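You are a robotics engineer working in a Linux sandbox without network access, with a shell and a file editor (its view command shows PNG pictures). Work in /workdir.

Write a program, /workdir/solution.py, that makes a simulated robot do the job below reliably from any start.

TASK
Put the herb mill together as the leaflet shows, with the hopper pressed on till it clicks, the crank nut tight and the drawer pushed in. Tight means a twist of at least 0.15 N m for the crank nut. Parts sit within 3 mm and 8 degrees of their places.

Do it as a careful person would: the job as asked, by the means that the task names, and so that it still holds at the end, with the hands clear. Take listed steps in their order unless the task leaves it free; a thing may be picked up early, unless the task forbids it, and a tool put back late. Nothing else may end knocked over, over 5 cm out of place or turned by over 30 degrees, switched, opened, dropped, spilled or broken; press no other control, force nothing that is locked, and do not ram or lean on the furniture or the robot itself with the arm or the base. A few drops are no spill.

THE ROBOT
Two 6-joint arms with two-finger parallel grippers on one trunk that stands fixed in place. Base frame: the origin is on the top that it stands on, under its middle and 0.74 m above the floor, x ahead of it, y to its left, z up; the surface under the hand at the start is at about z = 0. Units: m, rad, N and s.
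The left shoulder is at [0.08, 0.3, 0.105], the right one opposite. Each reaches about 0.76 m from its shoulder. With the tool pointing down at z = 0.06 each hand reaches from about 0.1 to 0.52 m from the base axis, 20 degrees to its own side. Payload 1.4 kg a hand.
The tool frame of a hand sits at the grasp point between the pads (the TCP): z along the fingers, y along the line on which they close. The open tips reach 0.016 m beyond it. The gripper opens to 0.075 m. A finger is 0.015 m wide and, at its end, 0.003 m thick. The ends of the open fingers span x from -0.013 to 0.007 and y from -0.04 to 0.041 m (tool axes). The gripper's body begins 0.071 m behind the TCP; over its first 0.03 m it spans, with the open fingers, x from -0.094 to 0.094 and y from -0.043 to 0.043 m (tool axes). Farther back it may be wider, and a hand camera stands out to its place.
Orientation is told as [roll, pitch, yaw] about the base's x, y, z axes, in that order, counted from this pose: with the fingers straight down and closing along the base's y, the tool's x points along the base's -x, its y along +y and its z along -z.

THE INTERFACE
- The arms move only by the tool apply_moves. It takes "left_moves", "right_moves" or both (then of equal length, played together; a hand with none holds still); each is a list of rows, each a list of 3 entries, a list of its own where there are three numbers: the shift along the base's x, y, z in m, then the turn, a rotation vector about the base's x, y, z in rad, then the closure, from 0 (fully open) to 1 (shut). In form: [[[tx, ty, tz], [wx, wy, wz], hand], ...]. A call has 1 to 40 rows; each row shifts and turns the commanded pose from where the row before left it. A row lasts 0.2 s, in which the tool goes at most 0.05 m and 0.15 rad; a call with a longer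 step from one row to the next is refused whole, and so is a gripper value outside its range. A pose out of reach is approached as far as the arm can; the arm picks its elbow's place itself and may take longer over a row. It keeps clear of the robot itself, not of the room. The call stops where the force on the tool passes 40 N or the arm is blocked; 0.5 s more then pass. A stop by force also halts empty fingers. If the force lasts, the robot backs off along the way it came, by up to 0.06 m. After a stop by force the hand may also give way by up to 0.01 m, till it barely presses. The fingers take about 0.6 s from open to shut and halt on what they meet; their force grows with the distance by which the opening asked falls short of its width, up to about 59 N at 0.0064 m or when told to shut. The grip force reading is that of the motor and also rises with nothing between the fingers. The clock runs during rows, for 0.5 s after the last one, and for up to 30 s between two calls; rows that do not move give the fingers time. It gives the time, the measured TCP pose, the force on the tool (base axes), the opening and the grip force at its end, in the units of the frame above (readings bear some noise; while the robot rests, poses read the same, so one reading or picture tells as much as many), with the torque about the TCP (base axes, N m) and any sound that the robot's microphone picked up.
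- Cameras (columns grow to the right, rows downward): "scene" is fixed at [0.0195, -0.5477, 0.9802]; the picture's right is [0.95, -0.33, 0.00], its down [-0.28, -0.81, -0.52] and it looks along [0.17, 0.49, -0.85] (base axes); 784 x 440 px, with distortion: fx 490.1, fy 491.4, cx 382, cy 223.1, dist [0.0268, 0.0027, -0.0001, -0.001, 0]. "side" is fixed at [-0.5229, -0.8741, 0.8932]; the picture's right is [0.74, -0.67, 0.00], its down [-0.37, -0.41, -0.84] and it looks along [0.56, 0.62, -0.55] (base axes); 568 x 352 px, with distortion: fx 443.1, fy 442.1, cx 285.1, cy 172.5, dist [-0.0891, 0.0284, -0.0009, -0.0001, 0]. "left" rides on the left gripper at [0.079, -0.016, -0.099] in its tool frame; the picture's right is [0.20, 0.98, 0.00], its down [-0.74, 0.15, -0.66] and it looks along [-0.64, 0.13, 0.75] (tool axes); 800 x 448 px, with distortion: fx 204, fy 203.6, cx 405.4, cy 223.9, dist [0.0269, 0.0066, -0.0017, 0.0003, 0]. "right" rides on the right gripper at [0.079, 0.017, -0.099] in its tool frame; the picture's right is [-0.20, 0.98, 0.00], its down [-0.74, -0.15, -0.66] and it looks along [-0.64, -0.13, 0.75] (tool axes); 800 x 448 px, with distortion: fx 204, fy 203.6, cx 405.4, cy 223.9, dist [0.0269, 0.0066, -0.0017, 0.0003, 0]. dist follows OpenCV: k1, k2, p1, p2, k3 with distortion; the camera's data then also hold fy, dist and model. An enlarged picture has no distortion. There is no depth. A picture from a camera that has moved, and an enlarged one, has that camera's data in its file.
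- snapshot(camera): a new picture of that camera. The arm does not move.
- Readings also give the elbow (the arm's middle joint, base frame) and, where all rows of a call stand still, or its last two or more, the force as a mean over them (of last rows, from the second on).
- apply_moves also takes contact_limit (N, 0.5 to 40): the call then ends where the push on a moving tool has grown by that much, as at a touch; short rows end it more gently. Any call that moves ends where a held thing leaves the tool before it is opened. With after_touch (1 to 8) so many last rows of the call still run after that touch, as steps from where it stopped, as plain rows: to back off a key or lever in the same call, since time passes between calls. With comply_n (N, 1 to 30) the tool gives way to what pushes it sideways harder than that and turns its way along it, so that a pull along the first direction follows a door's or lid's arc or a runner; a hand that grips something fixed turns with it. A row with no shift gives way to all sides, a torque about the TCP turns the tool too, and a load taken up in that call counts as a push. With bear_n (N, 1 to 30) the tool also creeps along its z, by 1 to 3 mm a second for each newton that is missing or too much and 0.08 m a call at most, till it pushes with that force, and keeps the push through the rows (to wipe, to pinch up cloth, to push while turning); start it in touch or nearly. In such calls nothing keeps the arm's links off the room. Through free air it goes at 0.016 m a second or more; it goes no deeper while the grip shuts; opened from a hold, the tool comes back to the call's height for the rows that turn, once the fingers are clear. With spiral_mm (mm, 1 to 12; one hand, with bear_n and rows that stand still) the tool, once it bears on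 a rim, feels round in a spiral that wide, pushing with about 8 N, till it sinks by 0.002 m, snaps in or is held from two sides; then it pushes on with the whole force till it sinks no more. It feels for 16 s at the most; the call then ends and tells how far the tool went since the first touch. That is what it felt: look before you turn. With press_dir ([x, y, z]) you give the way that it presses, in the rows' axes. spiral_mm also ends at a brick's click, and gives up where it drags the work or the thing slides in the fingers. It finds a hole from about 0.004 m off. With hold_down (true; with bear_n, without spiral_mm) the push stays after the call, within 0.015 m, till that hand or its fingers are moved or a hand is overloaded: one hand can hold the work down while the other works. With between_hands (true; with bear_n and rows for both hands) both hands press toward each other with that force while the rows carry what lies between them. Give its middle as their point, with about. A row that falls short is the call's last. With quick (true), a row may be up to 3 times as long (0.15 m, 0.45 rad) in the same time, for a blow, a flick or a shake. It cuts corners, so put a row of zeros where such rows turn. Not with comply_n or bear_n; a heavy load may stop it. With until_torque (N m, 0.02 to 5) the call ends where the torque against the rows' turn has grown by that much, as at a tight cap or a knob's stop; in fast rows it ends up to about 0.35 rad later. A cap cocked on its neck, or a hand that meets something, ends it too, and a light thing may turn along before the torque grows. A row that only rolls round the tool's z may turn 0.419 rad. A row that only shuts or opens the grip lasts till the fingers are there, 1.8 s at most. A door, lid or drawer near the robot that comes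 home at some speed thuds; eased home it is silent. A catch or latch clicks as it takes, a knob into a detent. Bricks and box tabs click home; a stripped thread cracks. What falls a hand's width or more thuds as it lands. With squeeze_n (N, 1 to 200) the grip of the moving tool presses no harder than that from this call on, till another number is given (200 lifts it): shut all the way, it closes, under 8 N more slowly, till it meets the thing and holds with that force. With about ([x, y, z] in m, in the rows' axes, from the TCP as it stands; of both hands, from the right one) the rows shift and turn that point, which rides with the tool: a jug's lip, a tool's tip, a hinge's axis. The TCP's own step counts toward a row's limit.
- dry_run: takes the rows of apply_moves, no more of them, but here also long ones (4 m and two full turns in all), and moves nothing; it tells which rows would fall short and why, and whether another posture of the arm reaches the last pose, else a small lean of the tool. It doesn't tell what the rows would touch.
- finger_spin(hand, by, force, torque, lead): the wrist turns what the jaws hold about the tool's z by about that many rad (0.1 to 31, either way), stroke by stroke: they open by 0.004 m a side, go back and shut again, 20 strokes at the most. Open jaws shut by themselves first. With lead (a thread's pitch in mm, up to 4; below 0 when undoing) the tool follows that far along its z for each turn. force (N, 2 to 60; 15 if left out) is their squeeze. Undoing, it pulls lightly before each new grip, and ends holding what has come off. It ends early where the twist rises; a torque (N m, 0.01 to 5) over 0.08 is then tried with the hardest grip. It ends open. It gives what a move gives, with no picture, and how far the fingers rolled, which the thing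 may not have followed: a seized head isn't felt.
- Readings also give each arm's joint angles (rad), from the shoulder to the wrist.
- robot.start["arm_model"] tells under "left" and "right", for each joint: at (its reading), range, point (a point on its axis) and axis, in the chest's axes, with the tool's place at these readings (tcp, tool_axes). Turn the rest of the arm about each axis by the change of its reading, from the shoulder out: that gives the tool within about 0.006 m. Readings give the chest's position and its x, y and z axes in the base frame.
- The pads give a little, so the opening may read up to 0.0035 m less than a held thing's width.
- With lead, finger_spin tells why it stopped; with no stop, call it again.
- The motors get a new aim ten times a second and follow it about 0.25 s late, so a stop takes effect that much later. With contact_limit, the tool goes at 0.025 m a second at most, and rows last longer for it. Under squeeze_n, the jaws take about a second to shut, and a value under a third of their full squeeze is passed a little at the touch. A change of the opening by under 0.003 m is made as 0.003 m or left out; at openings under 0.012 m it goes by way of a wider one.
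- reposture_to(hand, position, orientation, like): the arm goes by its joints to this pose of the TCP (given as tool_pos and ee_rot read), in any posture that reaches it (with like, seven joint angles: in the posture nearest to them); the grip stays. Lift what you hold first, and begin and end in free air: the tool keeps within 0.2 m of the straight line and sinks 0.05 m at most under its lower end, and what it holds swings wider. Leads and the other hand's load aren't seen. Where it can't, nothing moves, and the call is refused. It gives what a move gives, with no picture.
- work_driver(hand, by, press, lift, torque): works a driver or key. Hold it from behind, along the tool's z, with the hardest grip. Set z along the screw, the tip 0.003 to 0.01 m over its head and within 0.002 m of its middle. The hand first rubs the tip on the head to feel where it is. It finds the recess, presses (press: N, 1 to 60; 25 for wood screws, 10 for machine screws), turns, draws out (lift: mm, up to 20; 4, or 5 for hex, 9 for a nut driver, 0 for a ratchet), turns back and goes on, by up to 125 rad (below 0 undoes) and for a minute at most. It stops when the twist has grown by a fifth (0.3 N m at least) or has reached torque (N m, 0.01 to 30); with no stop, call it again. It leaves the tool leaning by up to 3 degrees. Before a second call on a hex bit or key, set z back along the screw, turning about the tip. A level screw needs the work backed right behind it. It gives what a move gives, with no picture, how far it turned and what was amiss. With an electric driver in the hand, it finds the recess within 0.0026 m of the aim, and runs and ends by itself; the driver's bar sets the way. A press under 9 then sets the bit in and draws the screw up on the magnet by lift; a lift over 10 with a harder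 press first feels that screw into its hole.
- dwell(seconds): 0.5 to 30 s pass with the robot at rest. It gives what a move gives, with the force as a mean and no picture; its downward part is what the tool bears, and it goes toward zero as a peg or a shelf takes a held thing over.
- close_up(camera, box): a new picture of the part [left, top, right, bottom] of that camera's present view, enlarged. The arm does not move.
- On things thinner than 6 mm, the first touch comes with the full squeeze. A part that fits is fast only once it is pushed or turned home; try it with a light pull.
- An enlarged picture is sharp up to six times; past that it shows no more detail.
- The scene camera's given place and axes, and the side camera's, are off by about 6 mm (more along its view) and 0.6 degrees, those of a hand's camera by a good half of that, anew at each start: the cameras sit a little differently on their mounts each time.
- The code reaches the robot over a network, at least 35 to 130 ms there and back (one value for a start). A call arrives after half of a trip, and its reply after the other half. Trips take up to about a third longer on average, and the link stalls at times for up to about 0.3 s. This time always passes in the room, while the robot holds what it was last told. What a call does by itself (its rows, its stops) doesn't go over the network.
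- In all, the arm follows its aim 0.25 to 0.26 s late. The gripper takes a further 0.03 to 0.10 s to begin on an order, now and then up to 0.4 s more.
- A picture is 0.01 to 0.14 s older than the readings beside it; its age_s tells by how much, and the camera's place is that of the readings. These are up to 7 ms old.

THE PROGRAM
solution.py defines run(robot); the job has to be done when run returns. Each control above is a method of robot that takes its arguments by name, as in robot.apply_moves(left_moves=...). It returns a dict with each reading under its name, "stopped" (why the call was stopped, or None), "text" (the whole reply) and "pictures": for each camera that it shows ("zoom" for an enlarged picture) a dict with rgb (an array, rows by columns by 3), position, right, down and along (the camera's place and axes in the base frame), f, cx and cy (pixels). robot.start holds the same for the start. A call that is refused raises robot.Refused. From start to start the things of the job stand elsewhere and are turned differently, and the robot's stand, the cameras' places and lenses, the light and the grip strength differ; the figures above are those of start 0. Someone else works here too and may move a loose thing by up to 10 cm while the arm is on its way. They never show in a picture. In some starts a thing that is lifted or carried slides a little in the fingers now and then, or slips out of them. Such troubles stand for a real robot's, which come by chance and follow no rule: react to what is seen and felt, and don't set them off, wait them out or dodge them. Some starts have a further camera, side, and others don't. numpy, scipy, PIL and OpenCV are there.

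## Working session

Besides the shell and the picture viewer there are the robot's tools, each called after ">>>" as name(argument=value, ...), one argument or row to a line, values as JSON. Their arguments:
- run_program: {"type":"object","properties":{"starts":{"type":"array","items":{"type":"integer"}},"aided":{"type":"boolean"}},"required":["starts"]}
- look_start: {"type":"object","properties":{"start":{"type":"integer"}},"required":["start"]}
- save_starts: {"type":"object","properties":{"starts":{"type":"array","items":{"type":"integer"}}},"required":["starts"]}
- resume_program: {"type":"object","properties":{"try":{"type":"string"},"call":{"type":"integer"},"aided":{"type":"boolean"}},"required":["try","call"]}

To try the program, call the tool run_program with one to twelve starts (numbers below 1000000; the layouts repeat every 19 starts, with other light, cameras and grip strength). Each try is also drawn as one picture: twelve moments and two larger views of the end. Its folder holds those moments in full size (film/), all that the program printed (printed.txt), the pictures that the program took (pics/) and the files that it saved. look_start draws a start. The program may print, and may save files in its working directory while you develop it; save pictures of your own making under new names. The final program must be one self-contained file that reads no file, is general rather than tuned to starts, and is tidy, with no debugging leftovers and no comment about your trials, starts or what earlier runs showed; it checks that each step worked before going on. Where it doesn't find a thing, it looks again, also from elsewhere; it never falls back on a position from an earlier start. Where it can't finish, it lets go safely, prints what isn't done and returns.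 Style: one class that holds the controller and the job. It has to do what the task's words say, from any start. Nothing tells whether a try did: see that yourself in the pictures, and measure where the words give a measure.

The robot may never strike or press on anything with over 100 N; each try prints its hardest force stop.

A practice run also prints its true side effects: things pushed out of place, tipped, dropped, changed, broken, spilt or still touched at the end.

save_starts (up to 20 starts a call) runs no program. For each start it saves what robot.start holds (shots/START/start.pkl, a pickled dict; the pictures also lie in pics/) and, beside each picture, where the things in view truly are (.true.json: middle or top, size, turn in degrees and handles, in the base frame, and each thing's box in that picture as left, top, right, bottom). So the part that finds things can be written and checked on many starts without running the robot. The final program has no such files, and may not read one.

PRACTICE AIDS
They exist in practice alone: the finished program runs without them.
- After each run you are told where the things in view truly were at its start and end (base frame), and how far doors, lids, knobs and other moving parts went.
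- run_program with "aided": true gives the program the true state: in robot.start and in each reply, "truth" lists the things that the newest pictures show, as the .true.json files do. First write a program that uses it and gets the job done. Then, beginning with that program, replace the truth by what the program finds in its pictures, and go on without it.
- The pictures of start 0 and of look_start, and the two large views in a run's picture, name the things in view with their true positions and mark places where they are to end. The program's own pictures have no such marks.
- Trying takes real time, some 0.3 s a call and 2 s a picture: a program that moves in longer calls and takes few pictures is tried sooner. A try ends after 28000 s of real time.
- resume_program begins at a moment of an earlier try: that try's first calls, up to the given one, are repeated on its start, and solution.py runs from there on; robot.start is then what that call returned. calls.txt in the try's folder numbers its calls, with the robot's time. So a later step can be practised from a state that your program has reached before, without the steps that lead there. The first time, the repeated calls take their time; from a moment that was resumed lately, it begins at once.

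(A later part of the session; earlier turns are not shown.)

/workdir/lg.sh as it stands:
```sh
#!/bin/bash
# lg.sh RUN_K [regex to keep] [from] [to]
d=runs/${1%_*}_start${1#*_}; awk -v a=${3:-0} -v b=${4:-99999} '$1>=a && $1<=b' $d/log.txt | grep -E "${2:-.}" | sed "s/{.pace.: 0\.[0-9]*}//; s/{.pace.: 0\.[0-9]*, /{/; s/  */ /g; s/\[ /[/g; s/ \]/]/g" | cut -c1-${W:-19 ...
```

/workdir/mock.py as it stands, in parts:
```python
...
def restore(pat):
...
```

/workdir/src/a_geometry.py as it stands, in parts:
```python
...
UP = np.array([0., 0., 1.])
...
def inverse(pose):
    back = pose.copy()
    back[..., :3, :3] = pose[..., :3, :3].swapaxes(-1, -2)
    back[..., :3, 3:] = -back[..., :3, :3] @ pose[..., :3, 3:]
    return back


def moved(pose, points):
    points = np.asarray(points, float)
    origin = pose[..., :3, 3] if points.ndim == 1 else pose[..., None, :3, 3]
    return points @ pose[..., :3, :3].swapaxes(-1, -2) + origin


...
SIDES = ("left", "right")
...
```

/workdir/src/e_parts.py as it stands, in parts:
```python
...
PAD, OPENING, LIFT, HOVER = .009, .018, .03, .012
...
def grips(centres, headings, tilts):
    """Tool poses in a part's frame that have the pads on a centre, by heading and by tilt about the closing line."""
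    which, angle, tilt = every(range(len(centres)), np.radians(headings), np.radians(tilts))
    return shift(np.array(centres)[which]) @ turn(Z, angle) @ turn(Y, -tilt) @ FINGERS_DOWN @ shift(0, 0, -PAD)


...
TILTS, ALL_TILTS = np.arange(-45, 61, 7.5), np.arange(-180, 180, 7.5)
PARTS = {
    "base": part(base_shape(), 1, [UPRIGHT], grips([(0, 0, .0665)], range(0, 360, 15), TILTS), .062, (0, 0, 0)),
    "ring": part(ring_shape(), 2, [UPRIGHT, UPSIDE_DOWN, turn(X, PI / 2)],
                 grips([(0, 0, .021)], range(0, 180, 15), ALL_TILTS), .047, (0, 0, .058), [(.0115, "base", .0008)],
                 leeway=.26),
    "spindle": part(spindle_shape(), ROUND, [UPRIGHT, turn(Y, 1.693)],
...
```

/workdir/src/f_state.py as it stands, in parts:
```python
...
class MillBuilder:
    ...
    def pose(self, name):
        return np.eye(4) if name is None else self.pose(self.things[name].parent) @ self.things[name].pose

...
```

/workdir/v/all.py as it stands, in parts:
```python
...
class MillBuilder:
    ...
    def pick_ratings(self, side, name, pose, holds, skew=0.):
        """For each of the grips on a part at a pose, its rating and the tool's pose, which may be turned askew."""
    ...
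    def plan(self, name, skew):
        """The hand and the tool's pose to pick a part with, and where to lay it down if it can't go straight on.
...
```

```bash
cd /workdir && for k in 62 64 66 69; do echo == $k; n=$(grep "pop" runs/045_start$k/log.txt | head -1 | awk '{print $1}'); grep -c pop runs/045_start$k/log.txt; W=210 ./lg.sh 045_$k 'drive|fingers|RESET|REPLY|SETB|NUT' $((n-5)) $((n+2)); done
```

```text
== 62
1
 586 828.0 drive left by [10.8 9.4 -2.] to [308.8 11.6 168.7] err [0.2 -0.9 1.4 3.6 15.7 4.1] dq [-0.6 9.1 -15.9 12.7 3. -11.2] F [-4.8 0.1 -0.5] Mz 0.12 {'free': False, 'until_torque': 0.3}
 587 829.2 fingers left 43.9 -> 43.3 N 0.1
 588 833.8 drive left by [-8.7 -9.2 3.] to [298.6 2.8 170.7] err [-0.8 0.8 -1.1 0.6 0.4 -2.9] dq [-1.1 -5.6 10.9 -7.5 0.7 3.3] F [1.7 5.6 -2.3] Mz -0.04 
 588 833.8 NUT 17 {'until_torque': 0.3} None h 5.4 [0.294, 0.004, 0.16]
 590 835.3 fingers left 0.0 -> 25.2 N 52.0
 591 839.9 REPLY ['heard: pop']
 591 839.9 drive left by [10. 8.1 -1.4] to [308.4 11.7 168.3] err [0.8 -0.5 0.9 3.4 9.6 6.7] dq [0.3 5. -9.4 3.6 -0.3 -12.7] F [-4.6 -0.8 0.3] Mz 0.11 {'free': False, 'until_torque': 0.3}
 592 841.1 fingers left 43.9 -> 44.0 N 0.0
 593 846.0 drive left by [-8.4 -9.9 3.9] to [298.2 2.8 170.3] err [-0.2 0.5 -1.2 3.5 1.1 0.4] dq [-0.2 0.9 3.1 0.4 -0.4 -0.9] F [1.4 5. -2.3] Mz -0.07 
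 593 846.0 NUT 17 {'until_torque': 0.3} None h 5.0 [0.294, 0.005, 0.16]
== 64
1
 529 658.4 drive left by [10.8 9. -3.7] to [333.1 -8.2 168.2] err [-1.2 -2.6 3.6 -16.5 0.4 -1.1] dq [-2.8 -7.1 4.1 -14.7 13.4 -11.] F [-6.4 -1. 0.2] Mz 0.08 {'free': False, 'until_torque': 0.3}
 530 660.0 fingers left 43.9 -> 44.3 N 0.0
 531 664.8 drive left by [-8.8 -6.3 -2.1] to [322.5 -17.4 170.2] err [0.7 1.8 -0.7 14.4 0.6 3.5] dq [1.7 7.1 -6.2 13.3 -5.4 -0.8] F [0.1 5.9 -3.] Mz -0.05 
 531 664.8 NUT 18 {'until_torque': 0.3} None h 4.5 [0.33, -0.017, 0.159]
 533 666.2 fingers left 0.0 -> 25.6 N 53.1
 534 670.8 REPLY ['heard: pop']
 534 670.8 drive left by [9.8 9.4 -1.8] to [332.9 -7.8 167.8] err [-1.2 -2.1 1.9 -15.5 -5.3 -3.3] dq [-2.8 -9.2 11.7 -19.1 10.3 -4.6] F [-6.1 -1.3 -0.1] Mz 0.04 {'free': False, 'until_torque': 0.3}
 535 672.4 fingers left 43.9 -> 44.3 N 0.1
 536 677.2 drive left by [-8.7 -6.5 -0.3] to [322.4 -17. 169.9] err [1.1 0.3 0.8 3.2 -4.3 0.5] dq [1.2 0.8 -1.8 -1. -4.9 3.8] F [-0.5 6.7 -2.7] Mz -0.02 
 536 677.2 NUT 18 {'until_torque': 0.3} None h 4.2 [0.33, -0.016, 0.159]
== 66
1
 594 703.8 fingers right 0.0 -> 20.4 N 60.4
 596 705.3 drive left by [-1.5 -1.1 1.6] to [354.9 152.3 171.7] err [-0.1 -0.7 -0.4 12.5 4.5 -1.4] dq [-4.1 9.8 -8. 10.1 -5.8 0.4] F [1.9 -3.5 2.2] Mz -0.05 
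 597 706.5 fingers left 0.0 -> 25.7 N 59.8
 598 711.3 REPLY ['heard: pop']
 598 711.3 drive left by [6.3 11. -1.9] to [360.8 163.1 169.6] err [-1.2 -1.2 1.6 -8.9 11.4 1.1] dq [-0.6 0.7 -3.8 6. 8.3 -9.3] F [-3.9 -3.4 0.5] Mz 0.08 {'free': False, 'until_torque': 0.3}
 599 713.0 fingers left 43.9 -> 43.7 N 0.0
 600 717.2 drive left by [-4.2 -9.2 0.4] to [354.9 152.3 171.7] err [-0.3 0.2 0.3 -3.9 -5.2 -3.4] dq [-0.3 -8.5 9.1 -11.5 0.4 5.5] F [-0.4 5. -2.4] Mz -0.05 
 600 717.2 NUT 15 {'until_torque': 0.3} None h 6.0 [0.361, 0.15, 0.161]
== 69
1
 558 749.0 fingers left 43.9 -> 44.0 N 0.2
 559 753.6 drive left by [-8.9 -10.3 2.2] to [336.8 53.6 169.6] err [0.4 2.2 -0.5 5.1 -0.6 -0.1] dq [3.3 -5.3 9.3 -6.6 -2. 7.9] F [0.8 5.2 -2.2] Mz -0.01 
 559 753.6 NUT 17 {'until_torque': 0.3} None h 4.1 [0.342, 0.055, 0.159]
 561 754.9 drive left by [-1.1 -2.6 0.4] to [336.5 53.5 169.2] err [-0.8 1. -0.3 8.9 1.5 7.3] dq [-2.3 8.4 -9.2 23.1 -5.4 -16.2] F [-0.5 3.9 -1.8] Mz 0.0 
 562 756.0 fingers left 0.0 -> 25.4 N 52.1
 563 760.5 REPLY ['heard: pop']
 563 760.5 drive left by [9.3 9.8 -1.8] to [345.1 63.9 167.2] err [0.6 -0.1 1.2 -1.7 -2.7 4.8] dq [0.3 -4.2 1.5 -7.8 -0.8 -8.6] F [-4.6 -1.3 0.5] Mz 0.08 {'free': False, 'until_torque': 0.3}
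 564 762.0 fingers left 43.9 -> 44.3 N 0.0
 565 766.9 drive left by [-8.6 -10.1 0.8] to [336.5 53.5 169.2] err [1. 0.9 -0.3 7.8 0.8 -8.9] dq [3.2 -5.4 9.2 -17. 0.3 23.9] F [0.6 5.2 -1.2] Mz -0.04 
 565 766.9 NUT 17 {'until_torque': 0.3} None h 3.8 [0.342, 0.055, 0.159]
```

```bash
cd /workdir && W=150 ./lg.sh 046_57 'TEST|POPPED|MENDED|heard' | awk '{ $2=""; print }' | cut -c1-110 | grep -B1 -A0 -E "heard" | head -40; W=150 ./lg.sh 046_57 'TEST' | tail -1; grep -n "^STIFFNESS\|^LAG\|^LOAD_LAG\|^BACKLASH\|^JOINT_RANGE" -A1 src/a_geometry.py
```

```text
475  TEST F [1 0 0 0 0 0] 15
476  REPLY ['heard: pop']
477  POPPED {'name': 'mill hopper', 'centre': [0.366, -0.019, 0.089], 'size': [0.09, 0.09, 0.06], 'yaw': -84.0
478  REPLY ['heard: thud']
489  REPLY ['heard: snap']
 475 539.1 TEST F [1 0 0 0 0 0] 15
133:JOINT_RANGE = np.array([[-2.5, -1.536, .5, -1.536, -1.536, -2.06], [2.5, 2.06, 3.054, 1.536, 1.536, 2.06]])
134-FINGERS_DOWN = turn(Y, PI)
--
136:LAG, LOAD_LAG = np.array([.007, .019, .015, .015, .014, .013]), np.array([0, .07, .06, 0, 0, 0])
137:BACKLASH = np.array([-.003, -.001, -.001, -.002, -.004, -.0035])
138-DRIFT = .004
139:STIFFNESS = np.array([80, 80, 80, 10, 10, 10])
140-
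```

```bash
cd /workdir && W=130 ./lg.sh 045_64 'match.*crank' 605 615 | awk '{print $1,$4,$7,$9,$11}' | tr '\n' ';'; echo; W=130 ./lg.sh 045_70 'match.*crank' 675 675 | awk '{print $1,$4,$7,$9,$11}' | tr '\n' ';'; grep -n "def crank_shape" -A14 src/b_shapes.py; grep -n "def merit" -A12 src/c_vision.py; grep -n "def support" -A6 src/c_vision.py; cat ov.py
```

```text
608 left 0.73 1 252;608 left 0.50 2 224;608 left 0.48 11 281;608 left 0.41 5 84;608 left 0.35 9 146;608 left 0.27 6 275;608 left 0.28 9 268;608 left 0.20 13 321;608 left 0.21 8 308;608 left 0.35 6 312;608 left 0.22 1 219;608 left 0.30 8 139;608 left 0.34 2 196;608 left 0.32 2 261;608 left 0.37 10 316;608 left 0.34 11 236;608 left 0.73 15 252;608 left 0.73 3 252;608 left 0.73 1 252;608 left 0.73 1 252;614 left 0.08 11 257;614 left 0.09 3 282;614 left 0.09 12 279;614 left 0.09 2 97;614 left 0.08 14 223;614 left 0.04 2 292;614 left 0.10 14 263;614 left 0.09 12 283;614 left 0.09 6 304;614 left 0.07 4 313;614 left 0.07 7 312;614 left 0.43 7 82;614 left 0.46 6 83;614 left 0.10 5 317;614 left 0.10 4 318;614 left 0.12 7 318;614 left 0.15 10 268;614 left 0.15 13 259;614 left 0.46 6 83;614 left 0.45 5 83;
675 left 0.18 3 256;675 left 0.16 4 248;675 left 0.17 2 241;675 left 0.15 2 271;675 left 0.18 3 230;675 left 0.23 1 215;675 left 0.22 6 216;675 left 0.17 5 215;675 left 0.16 3 190;675 left 0.13 3 264;675 left 0.17 1 262;675 left 0.11 1 271;675 left 0.12 5 263;675 left 0.33 9 247;675 left 0.35 1 249;675 left 0.29 4 248;675 left 0.12 6 222;675 left 0.13 3 274;675 left 0.34 1 263;675 left 0.35 1 245;675 left 0.36 1 246;230:def crank_shape():
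231-    half, top, hole = .011, .012, .0037
232-    square = [(hole, hole), (-hole, hole), (-hole, -hole), (hole, -hole), (hole, hole)]
233-    knob = [(.0068, .0047), (.0114, .016), (.0114, .0305), (.0077, .0343), (0, .0343)]
234-    return joined(block([-half, -half, 0], [half, half, top], GREY, .0012),
235-                  *[wire([(x, y, z) for x, y in square], .0006) for z in (0, top)],
236-                  block([half, -.007, 0], [.085, .007, .0047], GREY, .002),
237-                  placed(shift(.0755, 0, 0), lathe(knob, WOOD, .0012, (1, 2, 3))))
238-
239-
240-def nut_shape():
241-    wall = [(.0032, 0), (.0085, 0), (.0085, .004), (.0132, .004), (.0132, .0133), (.0032, .0133), (.0032, 0)]
242-    return lathe(wall, [BRASS] * 5 + [ANY], .0007, (6,))
243-
244-
247:def merit(fit):
248-    return -1 if fit is None else fit.score - .003 * fit.surprise
249-
250-
251-
252-def support(fit):
253-    """How much of the picture's edges a fit explains, less those that it claims in vain."""
254-    return -np.inf if fit is None else (merit(fit) - .2) * fit.marks.count
255-
256-
257-def heading_support(view, key, poses, cover):
258-    """How well the edges of a key, such as a lug or a square shank, show at each of the poses."""
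259-    ratings = np.zeros(len(poses))
252:def support(fit):
253-    """How much of the picture's edges a fit explains, less those that it claims in vain."""
254-    return -np.inf if fit is None else (merit(fit) - .2) * fit.marks.count
255-
256-
257-def heading_support(view, key, poses, cover):
258-    """How well the edges of a key, such as a lug or a square shank, show at each of the poses."""
import sys,cv2,numpy as np,glob,os
# usage: ov.py RUN_startK cols width first [last | more...]   overlays by call number
if os.path.exists('v/a.png'): os.remove('v/a.png')
d='runs/'+sys.argv[1].replace('_','_start'); cols=int(sys.argv[2]); w=int(sys.argv[3]); fs=sorted(glob.glob(d+'/ov/*.jpg')); sel=[]
for a in sys.argv[4:]:
    lo,hi=(a.split('-')*2)[:2]; sel+=[f for f in fs if int(lo)<=int(os.path.basename(f)[:4])<=int(hi)]
ims=[cv2.resize(cv2.imread(f),(w,int(w*.56)),interpolation=cv2.INTER_AREA) for f in sel]
while len(ims)%cols: ims.append(ims[0]*0)
cv2.imwrite('v/a.png',np.vstack([np.hstack(ims[i:i+cols]) for i in range(0,len(ims),cols)]))
```

```bash
cd /workdir && python3 - <<'E'
import cv2,numpy as np
fs=['runs/045_start64/ov/0608.jpg','runs/045_start64/ov/0614.jpg','runs/045_start70/ov/0675.jpg']
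cv2.imwrite('v/a.png',np.hstack([cv2.resize(cv2.imread(f),(480,269),interpolation=cv2.INTER_AREA) for f in fs]))
E
```

```text
(no output)
```

View /workdir/v/a.png

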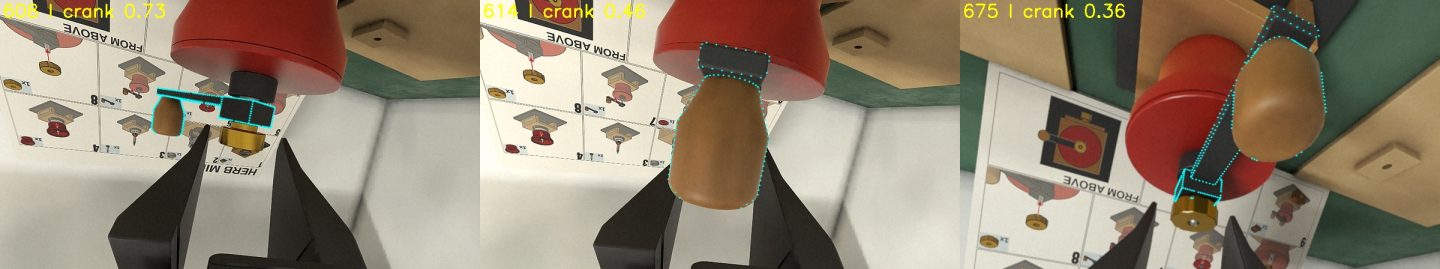

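```bash
cd /workdir && grep -n "def bush_shape" -A6 src/b_shapes.py; W=170 ./lg.sh 045_62 'PLAN|HELD|fingers|SETB|REPLY|FREE|IDENT' 225 330; echo; W=170 ./lg.sh 045_69 'PLAN|HELD|fingers|SETB|REPLY|FREE|IDENT' 222 290
```

```text
219:def bush_shape():
220-    wall = [(.0062, 0), (.0083, 0), (.0083, .0075), (.0115, .0075), (.0115, .0187), (.0062, .0187), (.0062, 0)]
221-    return lathe(wall, [BRASS] * 5 + [ANY], .0007, (6,))
222-
223-
224-def lid_shape():
225-    disc = [(.0065, 0), (.0405, 0), (.0405, .0055), (.045, .0055), (.045, .008), (.013, .011), (.013, .021),
 226 311.9 PLAN bush skew 0 err [9.1 -1.3 0.6] tilt 178/180 yaw -180/85.0 ('right', 'tilt 30', (array([263.9, -171.7, 19.5]), 'z0.0')) 14s
 227 327.1 fingers right 41.0 -> 40.7 N 0.0
 238 342.9 fingers right 0.0 -> 16.3 N 51.6
 240 345.0 HELD bush False gap 16.3 [10.8 -0.5 3.9] tilt 178/179 yaw 180/84.0
 240 345.0 SETBACK fit bush Setback("the bush isn't well in the hand") ['fit', 'pick', 'check_hold']
 240 345.0 FREE left None gap 12.9
 240 345.0 FREE right bush gap 16.3
 243 355.5 HELD bush False gap 16.3 [7.5 1.4 6.3] tilt 164/165 yaw -46/-141.0
 246 360.2 fingers right 32.0 -> 31.8 N 0.0
 257 383.7 PLAN bush skew 0 err [11.1 1.1 1.1] tilt 178/180 yaw -152/-145.0 ('right', 'tilt 30', (array([263.7, -172. , 19.5]), 'z0.0')) 18s
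 258 402.7 fingers right 41.0 -> 41.1 N 0.0
 267 415.1 fingers right 0.0 -> 23.7 N 52.6
 269 417.1 HELD bush True gap 23.7 [12.4 1. 4.5] tilt 179/179 yaw -152/-145.0
 270 421.1 REPLY ['heard: thud', 'stopped in row 12 (right hand): the held thing left the tool; the commanded pose is now the measured one']
 270 421.1 SETBACK fit bush Setback('the right arm was stopped in row 12 (right hand): the held thing left the tool; the commanded pose is now the measured one') ['fit', 
 270 421.1 FREE left None gap 12.9
 270 421.1 FREE right bush gap 0.0
 271 422.4 fingers right 9.0 -> 10.0 N 0.0
 292 471.8 IDENT ['bush'] [310.8 -83.5 -0.] -> bush [12.7 1.8 2.3] tilt 69/68 yaw 12/77.0 bush+0:99/0.54 bush-1:21/0.26 bush+1:20/0.27 bush+0:90/0.54
 292 471.8 PLAN bush skew 0 err [12.7 1.8 2.3] tilt 69/68 yaw 12/77.0 ('right', 'tilt 30', None) 0s
 293 473.4 fingers right 41.0 -> 41.1 N 0.1
 304 488.5 fingers right 0.0 -> 23.3 N 51.8
 306 490.7 HELD bush True gap 23.3 [12.4 1.2 -0.4] tilt 67/68 yaw 11/78.0
 308 496.9 HELD bush True gap 23.3 [14. 3.1 0.7] tilt 0/2 yaw 20/64.0

 223 320.3 fingers right 41.0 -> 40.9 N 0.0
 234 332.0 fingers right 0.0 -> 23.9 N 51.8
 236 334.2 HELD bush True gap 23.9 [1.5 0.9 0.] tilt 179/179 yaw 180/126.0
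 238 344.9 REPLY ['stopped in row 6 (right hand): the held thing left the tool; the commanded pose is now the measured one']
 238 344.9 SETBACK fit bush Setback('the right arm was stopped in row 6 (right hand): the held thing left the tool; the commanded pose is now the measured one') ['fit', '
 238 344.9 FREE left None gap 18.6
 238 344.9 FREE right bush gap 0.0
 239 346.1 fingers right 9.0 -> 9.9 N 0.1
 261 397.5 IDENT ['bush'] [316.8 -221.7 8.] -> bush [1.6 -0.1 0.1] tilt 91/90 yaw -89/7.0 bush+0:59/0.43 bush+1:-0/0.20 bush-1:-1/0.20 bush-0:86/0.44
 261 397.5 PLAN bush skew 0 err [1.6 -0.1 0.1] tilt 91/90 yaw -89/7.0 ('right', 'tilt 31', None) 0s
 262 399.2 fingers right 41.0 -> 40.9 N 0.0
 271 408.1 fingers right 0.0 -> 22.0 N 52.4
 273 410.1 HELD bush True gap 22.0 [1.6 -0.5 3.1] tilt 91/90 yaw -149/7.0
 275 418.9 HELD bush True gap 22.0 [3.3 2.4 1.4] tilt 3/1 yaw 58/12.0
```

```bash
cd /workdir && W=190 ./lg.sh 045_62 'drive|match' 229 240;  W=190 ./lg.sh 045_69 'drive|match' 231 238; python3 - <<'E'
import cv2,numpy as np,glob
def f(k,n): return sorted(glob.glob('runs/045_start%d/ov/%04d.jpg'%(k,n)))
import os
L=[]
for k,a,b in ((62,234,240),(62,264,269),(69,230,236)):
    fs=[x for n in range(a,b+1) for x in f(k,n)]; L+=fs[-2:]
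ims=[cv2.resize(cv2.imread(x),(480,269),interpolation=cv2.INTER_AREA) for x in L]
cv2.imwrite('v/a.png',np.vstack([np.hstack(ims[0::2]),np.hstack(ims[1::2])]))
E
```

```text
 229 334.2 match right bush score 0.76 sur 14 n 311 d [3.9 -0.5 12.3 1.6 6.9 -1.6] sd [2.5 2.9 3. 12.3 13.9 8.] px/mm 8.0
 230 335.7 drive right by [4.8 11.1 -15.3] to [541.5 -303.3 37.] err [0.3 1.8 1.1 -6.5 0.8 4.7] dq [5.5 -0.6 -6.6 5.9 6.4 0.8] F [0.8 -0.9 2.5] Mz 0.04 
 231 335.7 match right bush score 0.75 sur 6 n 318 d [1.6 0.6 3.5 -9.8 8.7 0.7] sd [0.7 1. 1.9 9.2 9.3 7.3] px/mm 8.5
 232 337.2 drive right by [2.2 4. -11.] to [543.9 -296.9 26.1] err [-0.5 0.2 1.2 2.5 -0.7 -0.9] dq [-0.4 -4. 3.7 -0.1 -2.6 0.6] F [-1.4 0.5 1.3] Mz 0.06 
 233 337.2 match right bush score 0.73 sur 1 n 320 d [0.4 0.6 -0.4 -1.7 6.7 0.8] sd [0.6 0.9 1.6 7.8 7.9 7.2] px/mm 8.9
 234 338.4 drive right by [0.6 0.5 -4.3] to [544.4 -295.5 23.7] err [1.5 0.4 2.5 -0.1 -8.3 -3.8] dq [1. -6.5 2.7 -7.1 -1.8 5.7] F [-0.5 -0.9 1.9] Mz 0.05 
 235 339.4 drive right by [-1.5 -0.4 -2.5] to [544.4 -295.5 23.7] err [-0.8 0.8 -1.4 -0.7 5.2 -0.6] dq [1.7 0.6 3.7 -0.8 2. 2.7] F [-4. 0.8 0.6] Mz -0.07 
 236 340.5 drive right by [0.8 -0.8 1.4] to [544.4 -295.5 23.7] err [-1.2 -0.3 -1.4 1.6 4.2 -1.1] dq [-1.4 0.2 5.4 -1. -0.5 -0.3] F [-4.5 2. 0.3] Mz -0.03 
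 237 341.5 drive right by [1.2 0.3 1.4] to [544.4 -295.5 23.7] err [-1.2 -0.3 -1.3 3.2 2.8 0.5] dq [-1.9 0.7 4.9 -0.8 -2.5 -2.7] F [-5.1 2. 0.7] Mz -0.03 
 239 345.0 drive right by [0. 0. 30.] to [543.3 -295.8 52.4] err [-1.9 0.7 -6. 5.7 15.9 -1.4] dq [0.1 9.6 7.8 -1.4 -1.6 1.7] F [0.1 -0.2 -4.] Mz -0.02 
 240 345.0 match right bush score 0.74 sur 1 n 227 d [-0.2 -1. -2.1 -11.8 39.9 -4.6] sd [1.5 4. 4.1 83.2 44.4 42.7] px/mm 9.2
 231 328.8 drive right by [-0.9 -1.1 -1.7] to [349.7 -60.2 20.3] err [0.7 2. -0.4 1.3 -1.7 0.6] dq [3.7 5.4 -3.5 -4.8 1.7 2.7] F [-0.8 0. 1.5] Mz -0.05 
 232 329.8 drive right by [-0.7 -2. 0.4] to [349.7 -60.2 20.3] err [0.4 1.4 -0.5 1.8 -0. 0.8] dq [2.2 4.3 -2.3 -3.6 -0.4 2.] F [1.8 2.2 -1.5] Mz -0.03 
 233 330.8 drive right by [-0.4 -1.4 0.5] to [349.7 -60.2 20.3] err [0.2 1.3 -0.4 -0.1 0.9 2.8] dq [2.4 4.7 -4.1 0.3 -0.6 -0.1] F [1.4 2.9 -0.1] Mz -0.07 
 235 334.2 drive right by [-0. 0. 30.] to [349.6 -59.3 49.7] err [-2.7 -2.8 -4.2 -10.2 14.4 -1.] dq [-2. 3.9 6.1 7.9 -0.5 -1.] F [-0.6 1.1 -3.3] Mz -0.05 
 236 334.2 match right bush score 0.53 sur 1 n 319 d [1.3 2.9 -0.8 27.2 -0.6 -1.5] sd [2.3 3.7 4.1 76.8 55.2 42.2] px/mm 8.5
 238 344.9 drive right by [-37.7 -167.5 15.5] to [309. -230. 61.2] err [1.4 -0.9 2.5 -11.2 -25.3 14.4] dq [1.7 -11.4 -6.5 -0.6 6.6 -14.5] F [0.1 1.3 2.7] Mz 0.06 
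 238 344.9 SETBACK fit bush Setback('the right arm was stopped in row 6 (right hand): the held thing left the tool; the commanded pose is now the measured one') ['fit', 'lay_down', 'travel',
```

View /workdir/v/a.png

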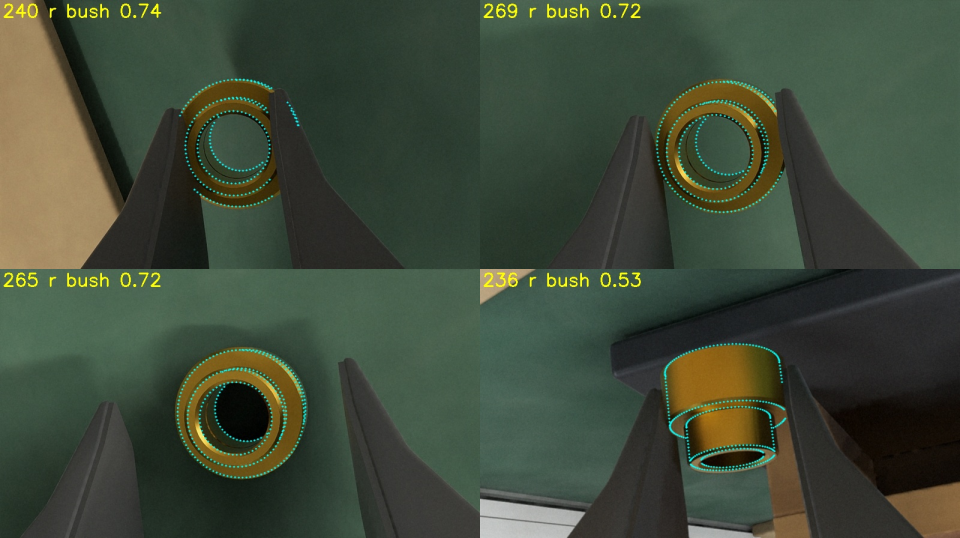

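```bash
cd /workdir && grep -n "FINGER_TIP" src/b_shapes.py | head; grep -n "def finger_shapes" -A14 src/b_shapes.py; grep -n "def hand_balls" -A14 src/b_shapes.py; cat mock.py | head -40; ls runs/045_start62/ck* runs/045_start69/ck*
```

```text
122:FINGER_TIP, FINGER_BACK = FINGER[0, 0], .007
126:def finger_shapes(gap):
127-    fingers = []
128-    for side in (1, -1):
129-        loops = np.array([[(x, side * (gap / 2 + y), z) for x, y in
130-                           ((FINGER_BACK, outer), (FINGER_BACK, inner), (edge, inner), (edge, outer))]
131-                          for z, edge, inner, outer in FINGER])
132-        chains = [loops[:4, 0], loops[:3, 2], loops[:3, 3], loops[0, :3]]
133-        fingers.append(joined(loft(loops, GREY), *[wire(chain, .0015) for chain in chains]))
134-    return fingers
135-
136-
137-def hand_balls(gap):
138-    """Balls (x, y, z, radius) in the tool frame that fill the hand."""
139-    balls = []
140-    for z in (.012, .008, .002, -.005, -.013, -.023, -.035, -.049, -.063):
137:def hand_balls(gap):
138-    """Balls (x, y, z, radius) in the tool frame that fill the hand."""
139-    balls = []
140-    for z in (.012, .008, .002, -.005, -.013, -.023, -.035, -.049, -.063):
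141-        edge, inner, outer = (np.interp(-z, -FINGER[:, 0], FINGER[:, i]) for i in (1, 2, 3))
142-        radius = (outer - inner) / 2
143-        balls += [(x, side * (gap / 2 + inner + radius), z, radius) for side in (1, -1)
144-                  for x in np.linspace(edge + radius, FINGER_BACK - radius, 3 if z > -.015 else 4)]
145-    balls += [(x, y, -.085, .018) for x in (-.083, -.058, -.031, -.006) for y in (-.035, 0, .035)]
146-    balls += [(-.044, 0, -.11, .036), (-.044, 0, -.14, .036), (-.044, 0, -.175, .048)]
147-    balls += [(.085, 0, -.106, .033), (.05, 0, -.113, .018), (.015, 0, -.119, .016)]
148-    return np.array(balls)
149-
150-
151-def ball_faces(centres, radii):
from core import *
NAME={'base':'mill base','ring':'ring burr','spindle':'burr spindle','hopper':'mill hopper','bush':'bearing bush','lid':'hopper lid','crank':'mill crank','nut':'crank nut','drawer':'mill drawer'}
MID={'base':(0,-.013,.035),'ring':(0,0,.012),'spindle':(0,0,.0565),'hopper':(0,0,.03),'bush':(0,0,.0094),'lid':(0,0,.0105),'crank':(.0375,0,.017),'nut':(0,0,.007),'drawer':(0,0,.0187)}
def true_bench(k):
    b=[t for t in truth(k) if t['name']=='parts board']; c=np.mean([t['centre'] for t in b],0)
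    return shift(c[0],c[1],0)@turn(Z,np.radians(b[0]['yaw']+90))
def true_pose(t,n,B=None):
    R=turn(Z,np.radians(t.get('yaw',0))); tilt=np.radians(t.get('tilt',0))
    if tilt>1: R=R@turn(Y,tilt)
    elif tilt and B is not None:
        p=moved(inverse(B),t['centre']); e=np.array([p[0],abs(p[1])-.29])/BOARD_HALF
        d=np.array([np.sign(e[0]),0,0]) if abs(e[0])>abs(e[1]) else np.array([0,np.sign(e[1])*np.sign(p[1]),0])
        R=nudged(R,np.r_[0,0,0,np.cross(UP,d)*tilt])
    return shift(t['centre'])@R@shift(-np.array(MID[n]))
class Mock:
    class Refused(Exception): pass
    def __init__(s,k):
        s.start=pickle.load(open(f'/workdir/shots/{k%19}/start.pkl','rb')); s.q={h:MillBuilder.joints_read(h,s.start) for h in SIDES}
        s.cmd={h:arm_frames(s.q[h])[-1] for h in SIDES}; s.gap={h:.075 for h in SIDES}; s.n=0; s.t=0; s.width={h:0 for h in SIDES}
    def reply(s):
        r={'stopped':None,'text':'','t':s.t}
        for h in SIDES:
            T=FEET[h]@arm_frames(s.q[h])[-1]@inverse(FINGERS_DOWN); r[h+'_tool_pos']=T[:3,3]; r[h+'_ee_rot']=Rotation.from_matrix(T[:3,:3]).as_euler('xyz'); r[h+'_finger_gap']=s.gap[h]; r[h+'_ft_force']=[0,0,0]
        return r
    def apply_moves(s,**a):
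        s.n+=1
        for h in SIDES:
            for p,w,g in a.get(h+'_moves',[]):
                assert norm(p)<=.05 and norm(w)<=.15 and 0<=g<=1,(p,w,g)
                s.cmd[h]=nudged(s.cmd[h],np.r_[p,w]); c=arm_joints(s.cmd[h]); s.q[h]=np.clip(s.q[h],c-LAG,c+LAG); s.gap[h]=max(s.width[h],.075*(1-g)); s.t+=.2
                if joint_room(c)<-.02: print('   LIMIT',h,c)
        s.t+=.6; return s.reply()
    def snapshot(s,camera): s.n+=1; return {'pictures':s.start['pictures']}
    def close_up(s,camera,box): s.n+=1; return {'pictures':{'zoom':s.start['pictures'][camera]}}
def restore(pat):
    f=sorted(glob.glob('/workdir/runs/'+pat))[-1]; k=int(f.split('start')[1].split('/')[0].split('_')[0]); b=MillBuilder(Mock(k)); fresh=b.things
    b.__dict__.update(pickle.load(open(f,'rb')))
    for n,t in b.things.items():
        if n in PARTS and t.shape: t.shape=PARTS[n].shape
        if n in SIDES:
runs/045_start62/ck_fitbush_226.pkl
runs/045_start62/ck_fitbush_257.pkl
runs/045_start62/ck_fitbush_278.pkl
runs/045_start62/ck_fitcrank_419.pkl
runs/045_start62/ck_fitdrawer_701.pkl
runs/045_start62/ck_fithopper_153.pkl
runs/045_start62/ck_fitlid_367.pkl
runs/045_start62/ck_fitnut_509.pkl
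runs/045_start62/ck_fitring_71.pkl
runs/045_start62/ck_fitspindle_112.pkl
runs/045_start62/ck_press_hopper_214.pkl
runs/045_start62/ck_push_drawer_746.pkl
runs/045_start62/ck_set_up_base_13.pkl
runs/045_start62/ck_tighten_nut_540.pkl
runs/045_start69/ck_fitbush_221.pkl
runs/045_start69/ck_fitbush_247.pkl
runs/045_start69/ck_fitcrank_392.pkl
runs/045_start69/ck_fitdrawer_642.pkl
runs/045_start69/ck_fithopper_160.pkl
runs/045_start69/ck_fitlid_343.pkl
runs/045_start69/ck_fitnut_458.pkl
runs/045_start69/ck_fitring_70.pkl
runs/045_start69/ck_fitspindle_106.pkl
runs/045_start69/ck_press_hopper_209.pkl
runs/045_start69/ck_push_drawer_684.pkl
runs/045_start69/ck_set_up_base_13.pkl
runs/045_start69/ck_tighten_nut_492.pkl
```

```bash
cd /workdir && cat core.py | head; sed -n 116,124p src/b_shapes.py; cat > t_tmp.py <<'E'
from mock import *
import time
for ck in ('045_start62/ck_fitbush_226*','045_start69/ck_fitbush_221*'):
  for zs in ((.017,.013,.007),(.017,.013,.010),(.017,.013,.0115),(.017,.013)):
    b=restore(ck); PARTS['bush'].grips=grips([(0,0,z) for z in zs],[0],ALL_TILTS)
    t=time.time(); r=b.plan('bush',0); P=b.pose('bush')
    best=[b.pick_ratings(s,'bush',P,PARTS['bush'].grips)[0].reshape(len(zs),-1).max(1).round(2) for s in SIDES]
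    print(ck,zs,best, r and (r[0],'tilt %.0f'%np.degrees(np.arccos(-r[1][2,2])),'z %.4f'%moved(inverse(P)@r[1],PAD*UP)[2], r[2] and r[2][0][0][2,2].round(1)),'%.0fs'%(time.time()-t))
E
python3 t_tmp.py
```

```text
import glob,os,json,pickle,time,sys
exec(compile(''.join(open(f).read() for f in sorted(glob.glob('/workdir/src/*.py'))),'/workdir/v/all.py','exec'))
open('/workdir/v/all.py','w').write(''.join(open(f).read() for f in sorted(glob.glob('/workdir/src/*.py'))))
np.set_printoptions(precision=4,suppress=True,linewidth=170)
def load(f):
    p=json.load(open(f[:-4]+'.json')); p['rgb']=cv2.imread(f)[...,::-1].copy(); return p
def camT(p):
    T=shift(p['position']); T[:3,:3]=Rotation.from_matrix(np.array([p['right'],p['down'],p['along']]).T).as_matrix(); return T
def runpics(run):
    d=sorted(glob.glob('/workdir/runs/'+run+'*'))[0]
    return np.array(chosen)


# A finger in sections: z, x of its sloping edge, and y of its inner and outer face beyond half the gap.
FINGER = np.array([[.013, -.006, 0, .0023], [-.015, -.032, 0, .0075], [-.033, -.05, .001, .015],
                   [-.051, -.07, .003, .023], [-.061, -.094, .004, .028], [-.073, -.094, .004, .028]])
FINGER_TIP, FINGER_BACK = FINGER[0, 0], .007
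PALM = block([-.097, -.049, -.097], [.008, .049, -.073], ANY)

045_start62/ck_fitbush_226* (0.017, 0.013, 0.007) [array([0., 0., 0.]), array([0.  , 0.35, 0.9 ])] ('right', 'tilt 30', 'z 0.0070', np.float64(0.0)) 15s
045_start62/ck_fitbush_226* (0.017, 0.013, 0.01) [array([0., 0., 0.]), array([0.  , 0.35, 0.87])] ('right', 'tilt 30', 'z 0.0100', np.float64(0.0)) 15s
045_start62/ck_fitbush_226* (0.017, 0.013, 0.0115) [array([0., 0., 0.]), array([0.  , 0.35, 0.77])] ('right', 'tilt 30', 'z 0.0115', np.float64(0.0)) 17s
045_start62/ck_fitbush_226* (0.017, 0.013) [array([0., 0.]), array([0.  , 0.35])] None 11s
045_start69/ck_fitbush_221* (0.017, 0.013, 0.007) [array([0., 0., 0.]), array([0.  , 0.37, 0.62])] ('right', 'tilt 37', 'z 0.0070', np.float64(0.0)) 14s
045_start69/ck_fitbush_221* (0.017, 0.013, 0.01) [array([0., 0., 0.]), array([0.  , 0.37, 0.62])] ('right', 'tilt 37', 'z 0.0100', np.float64(0.0)) 14s
045_start69/ck_fitbush_221* (0.017, 0.013, 0.0115) [array([0., 0., 0.]), array([0.  , 0.37, 0.62])] ('right', 'tilt 37', 'z 0.0115', np.float64(0.0)) 14s
045_start69/ck_fitbush_221* (0.017, 0.013) [array([0., 0.]), array([0.  , 0.37])] ('right', 'tilt 37', 'z 0.0130', np.float64(0.0)) 10s
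```

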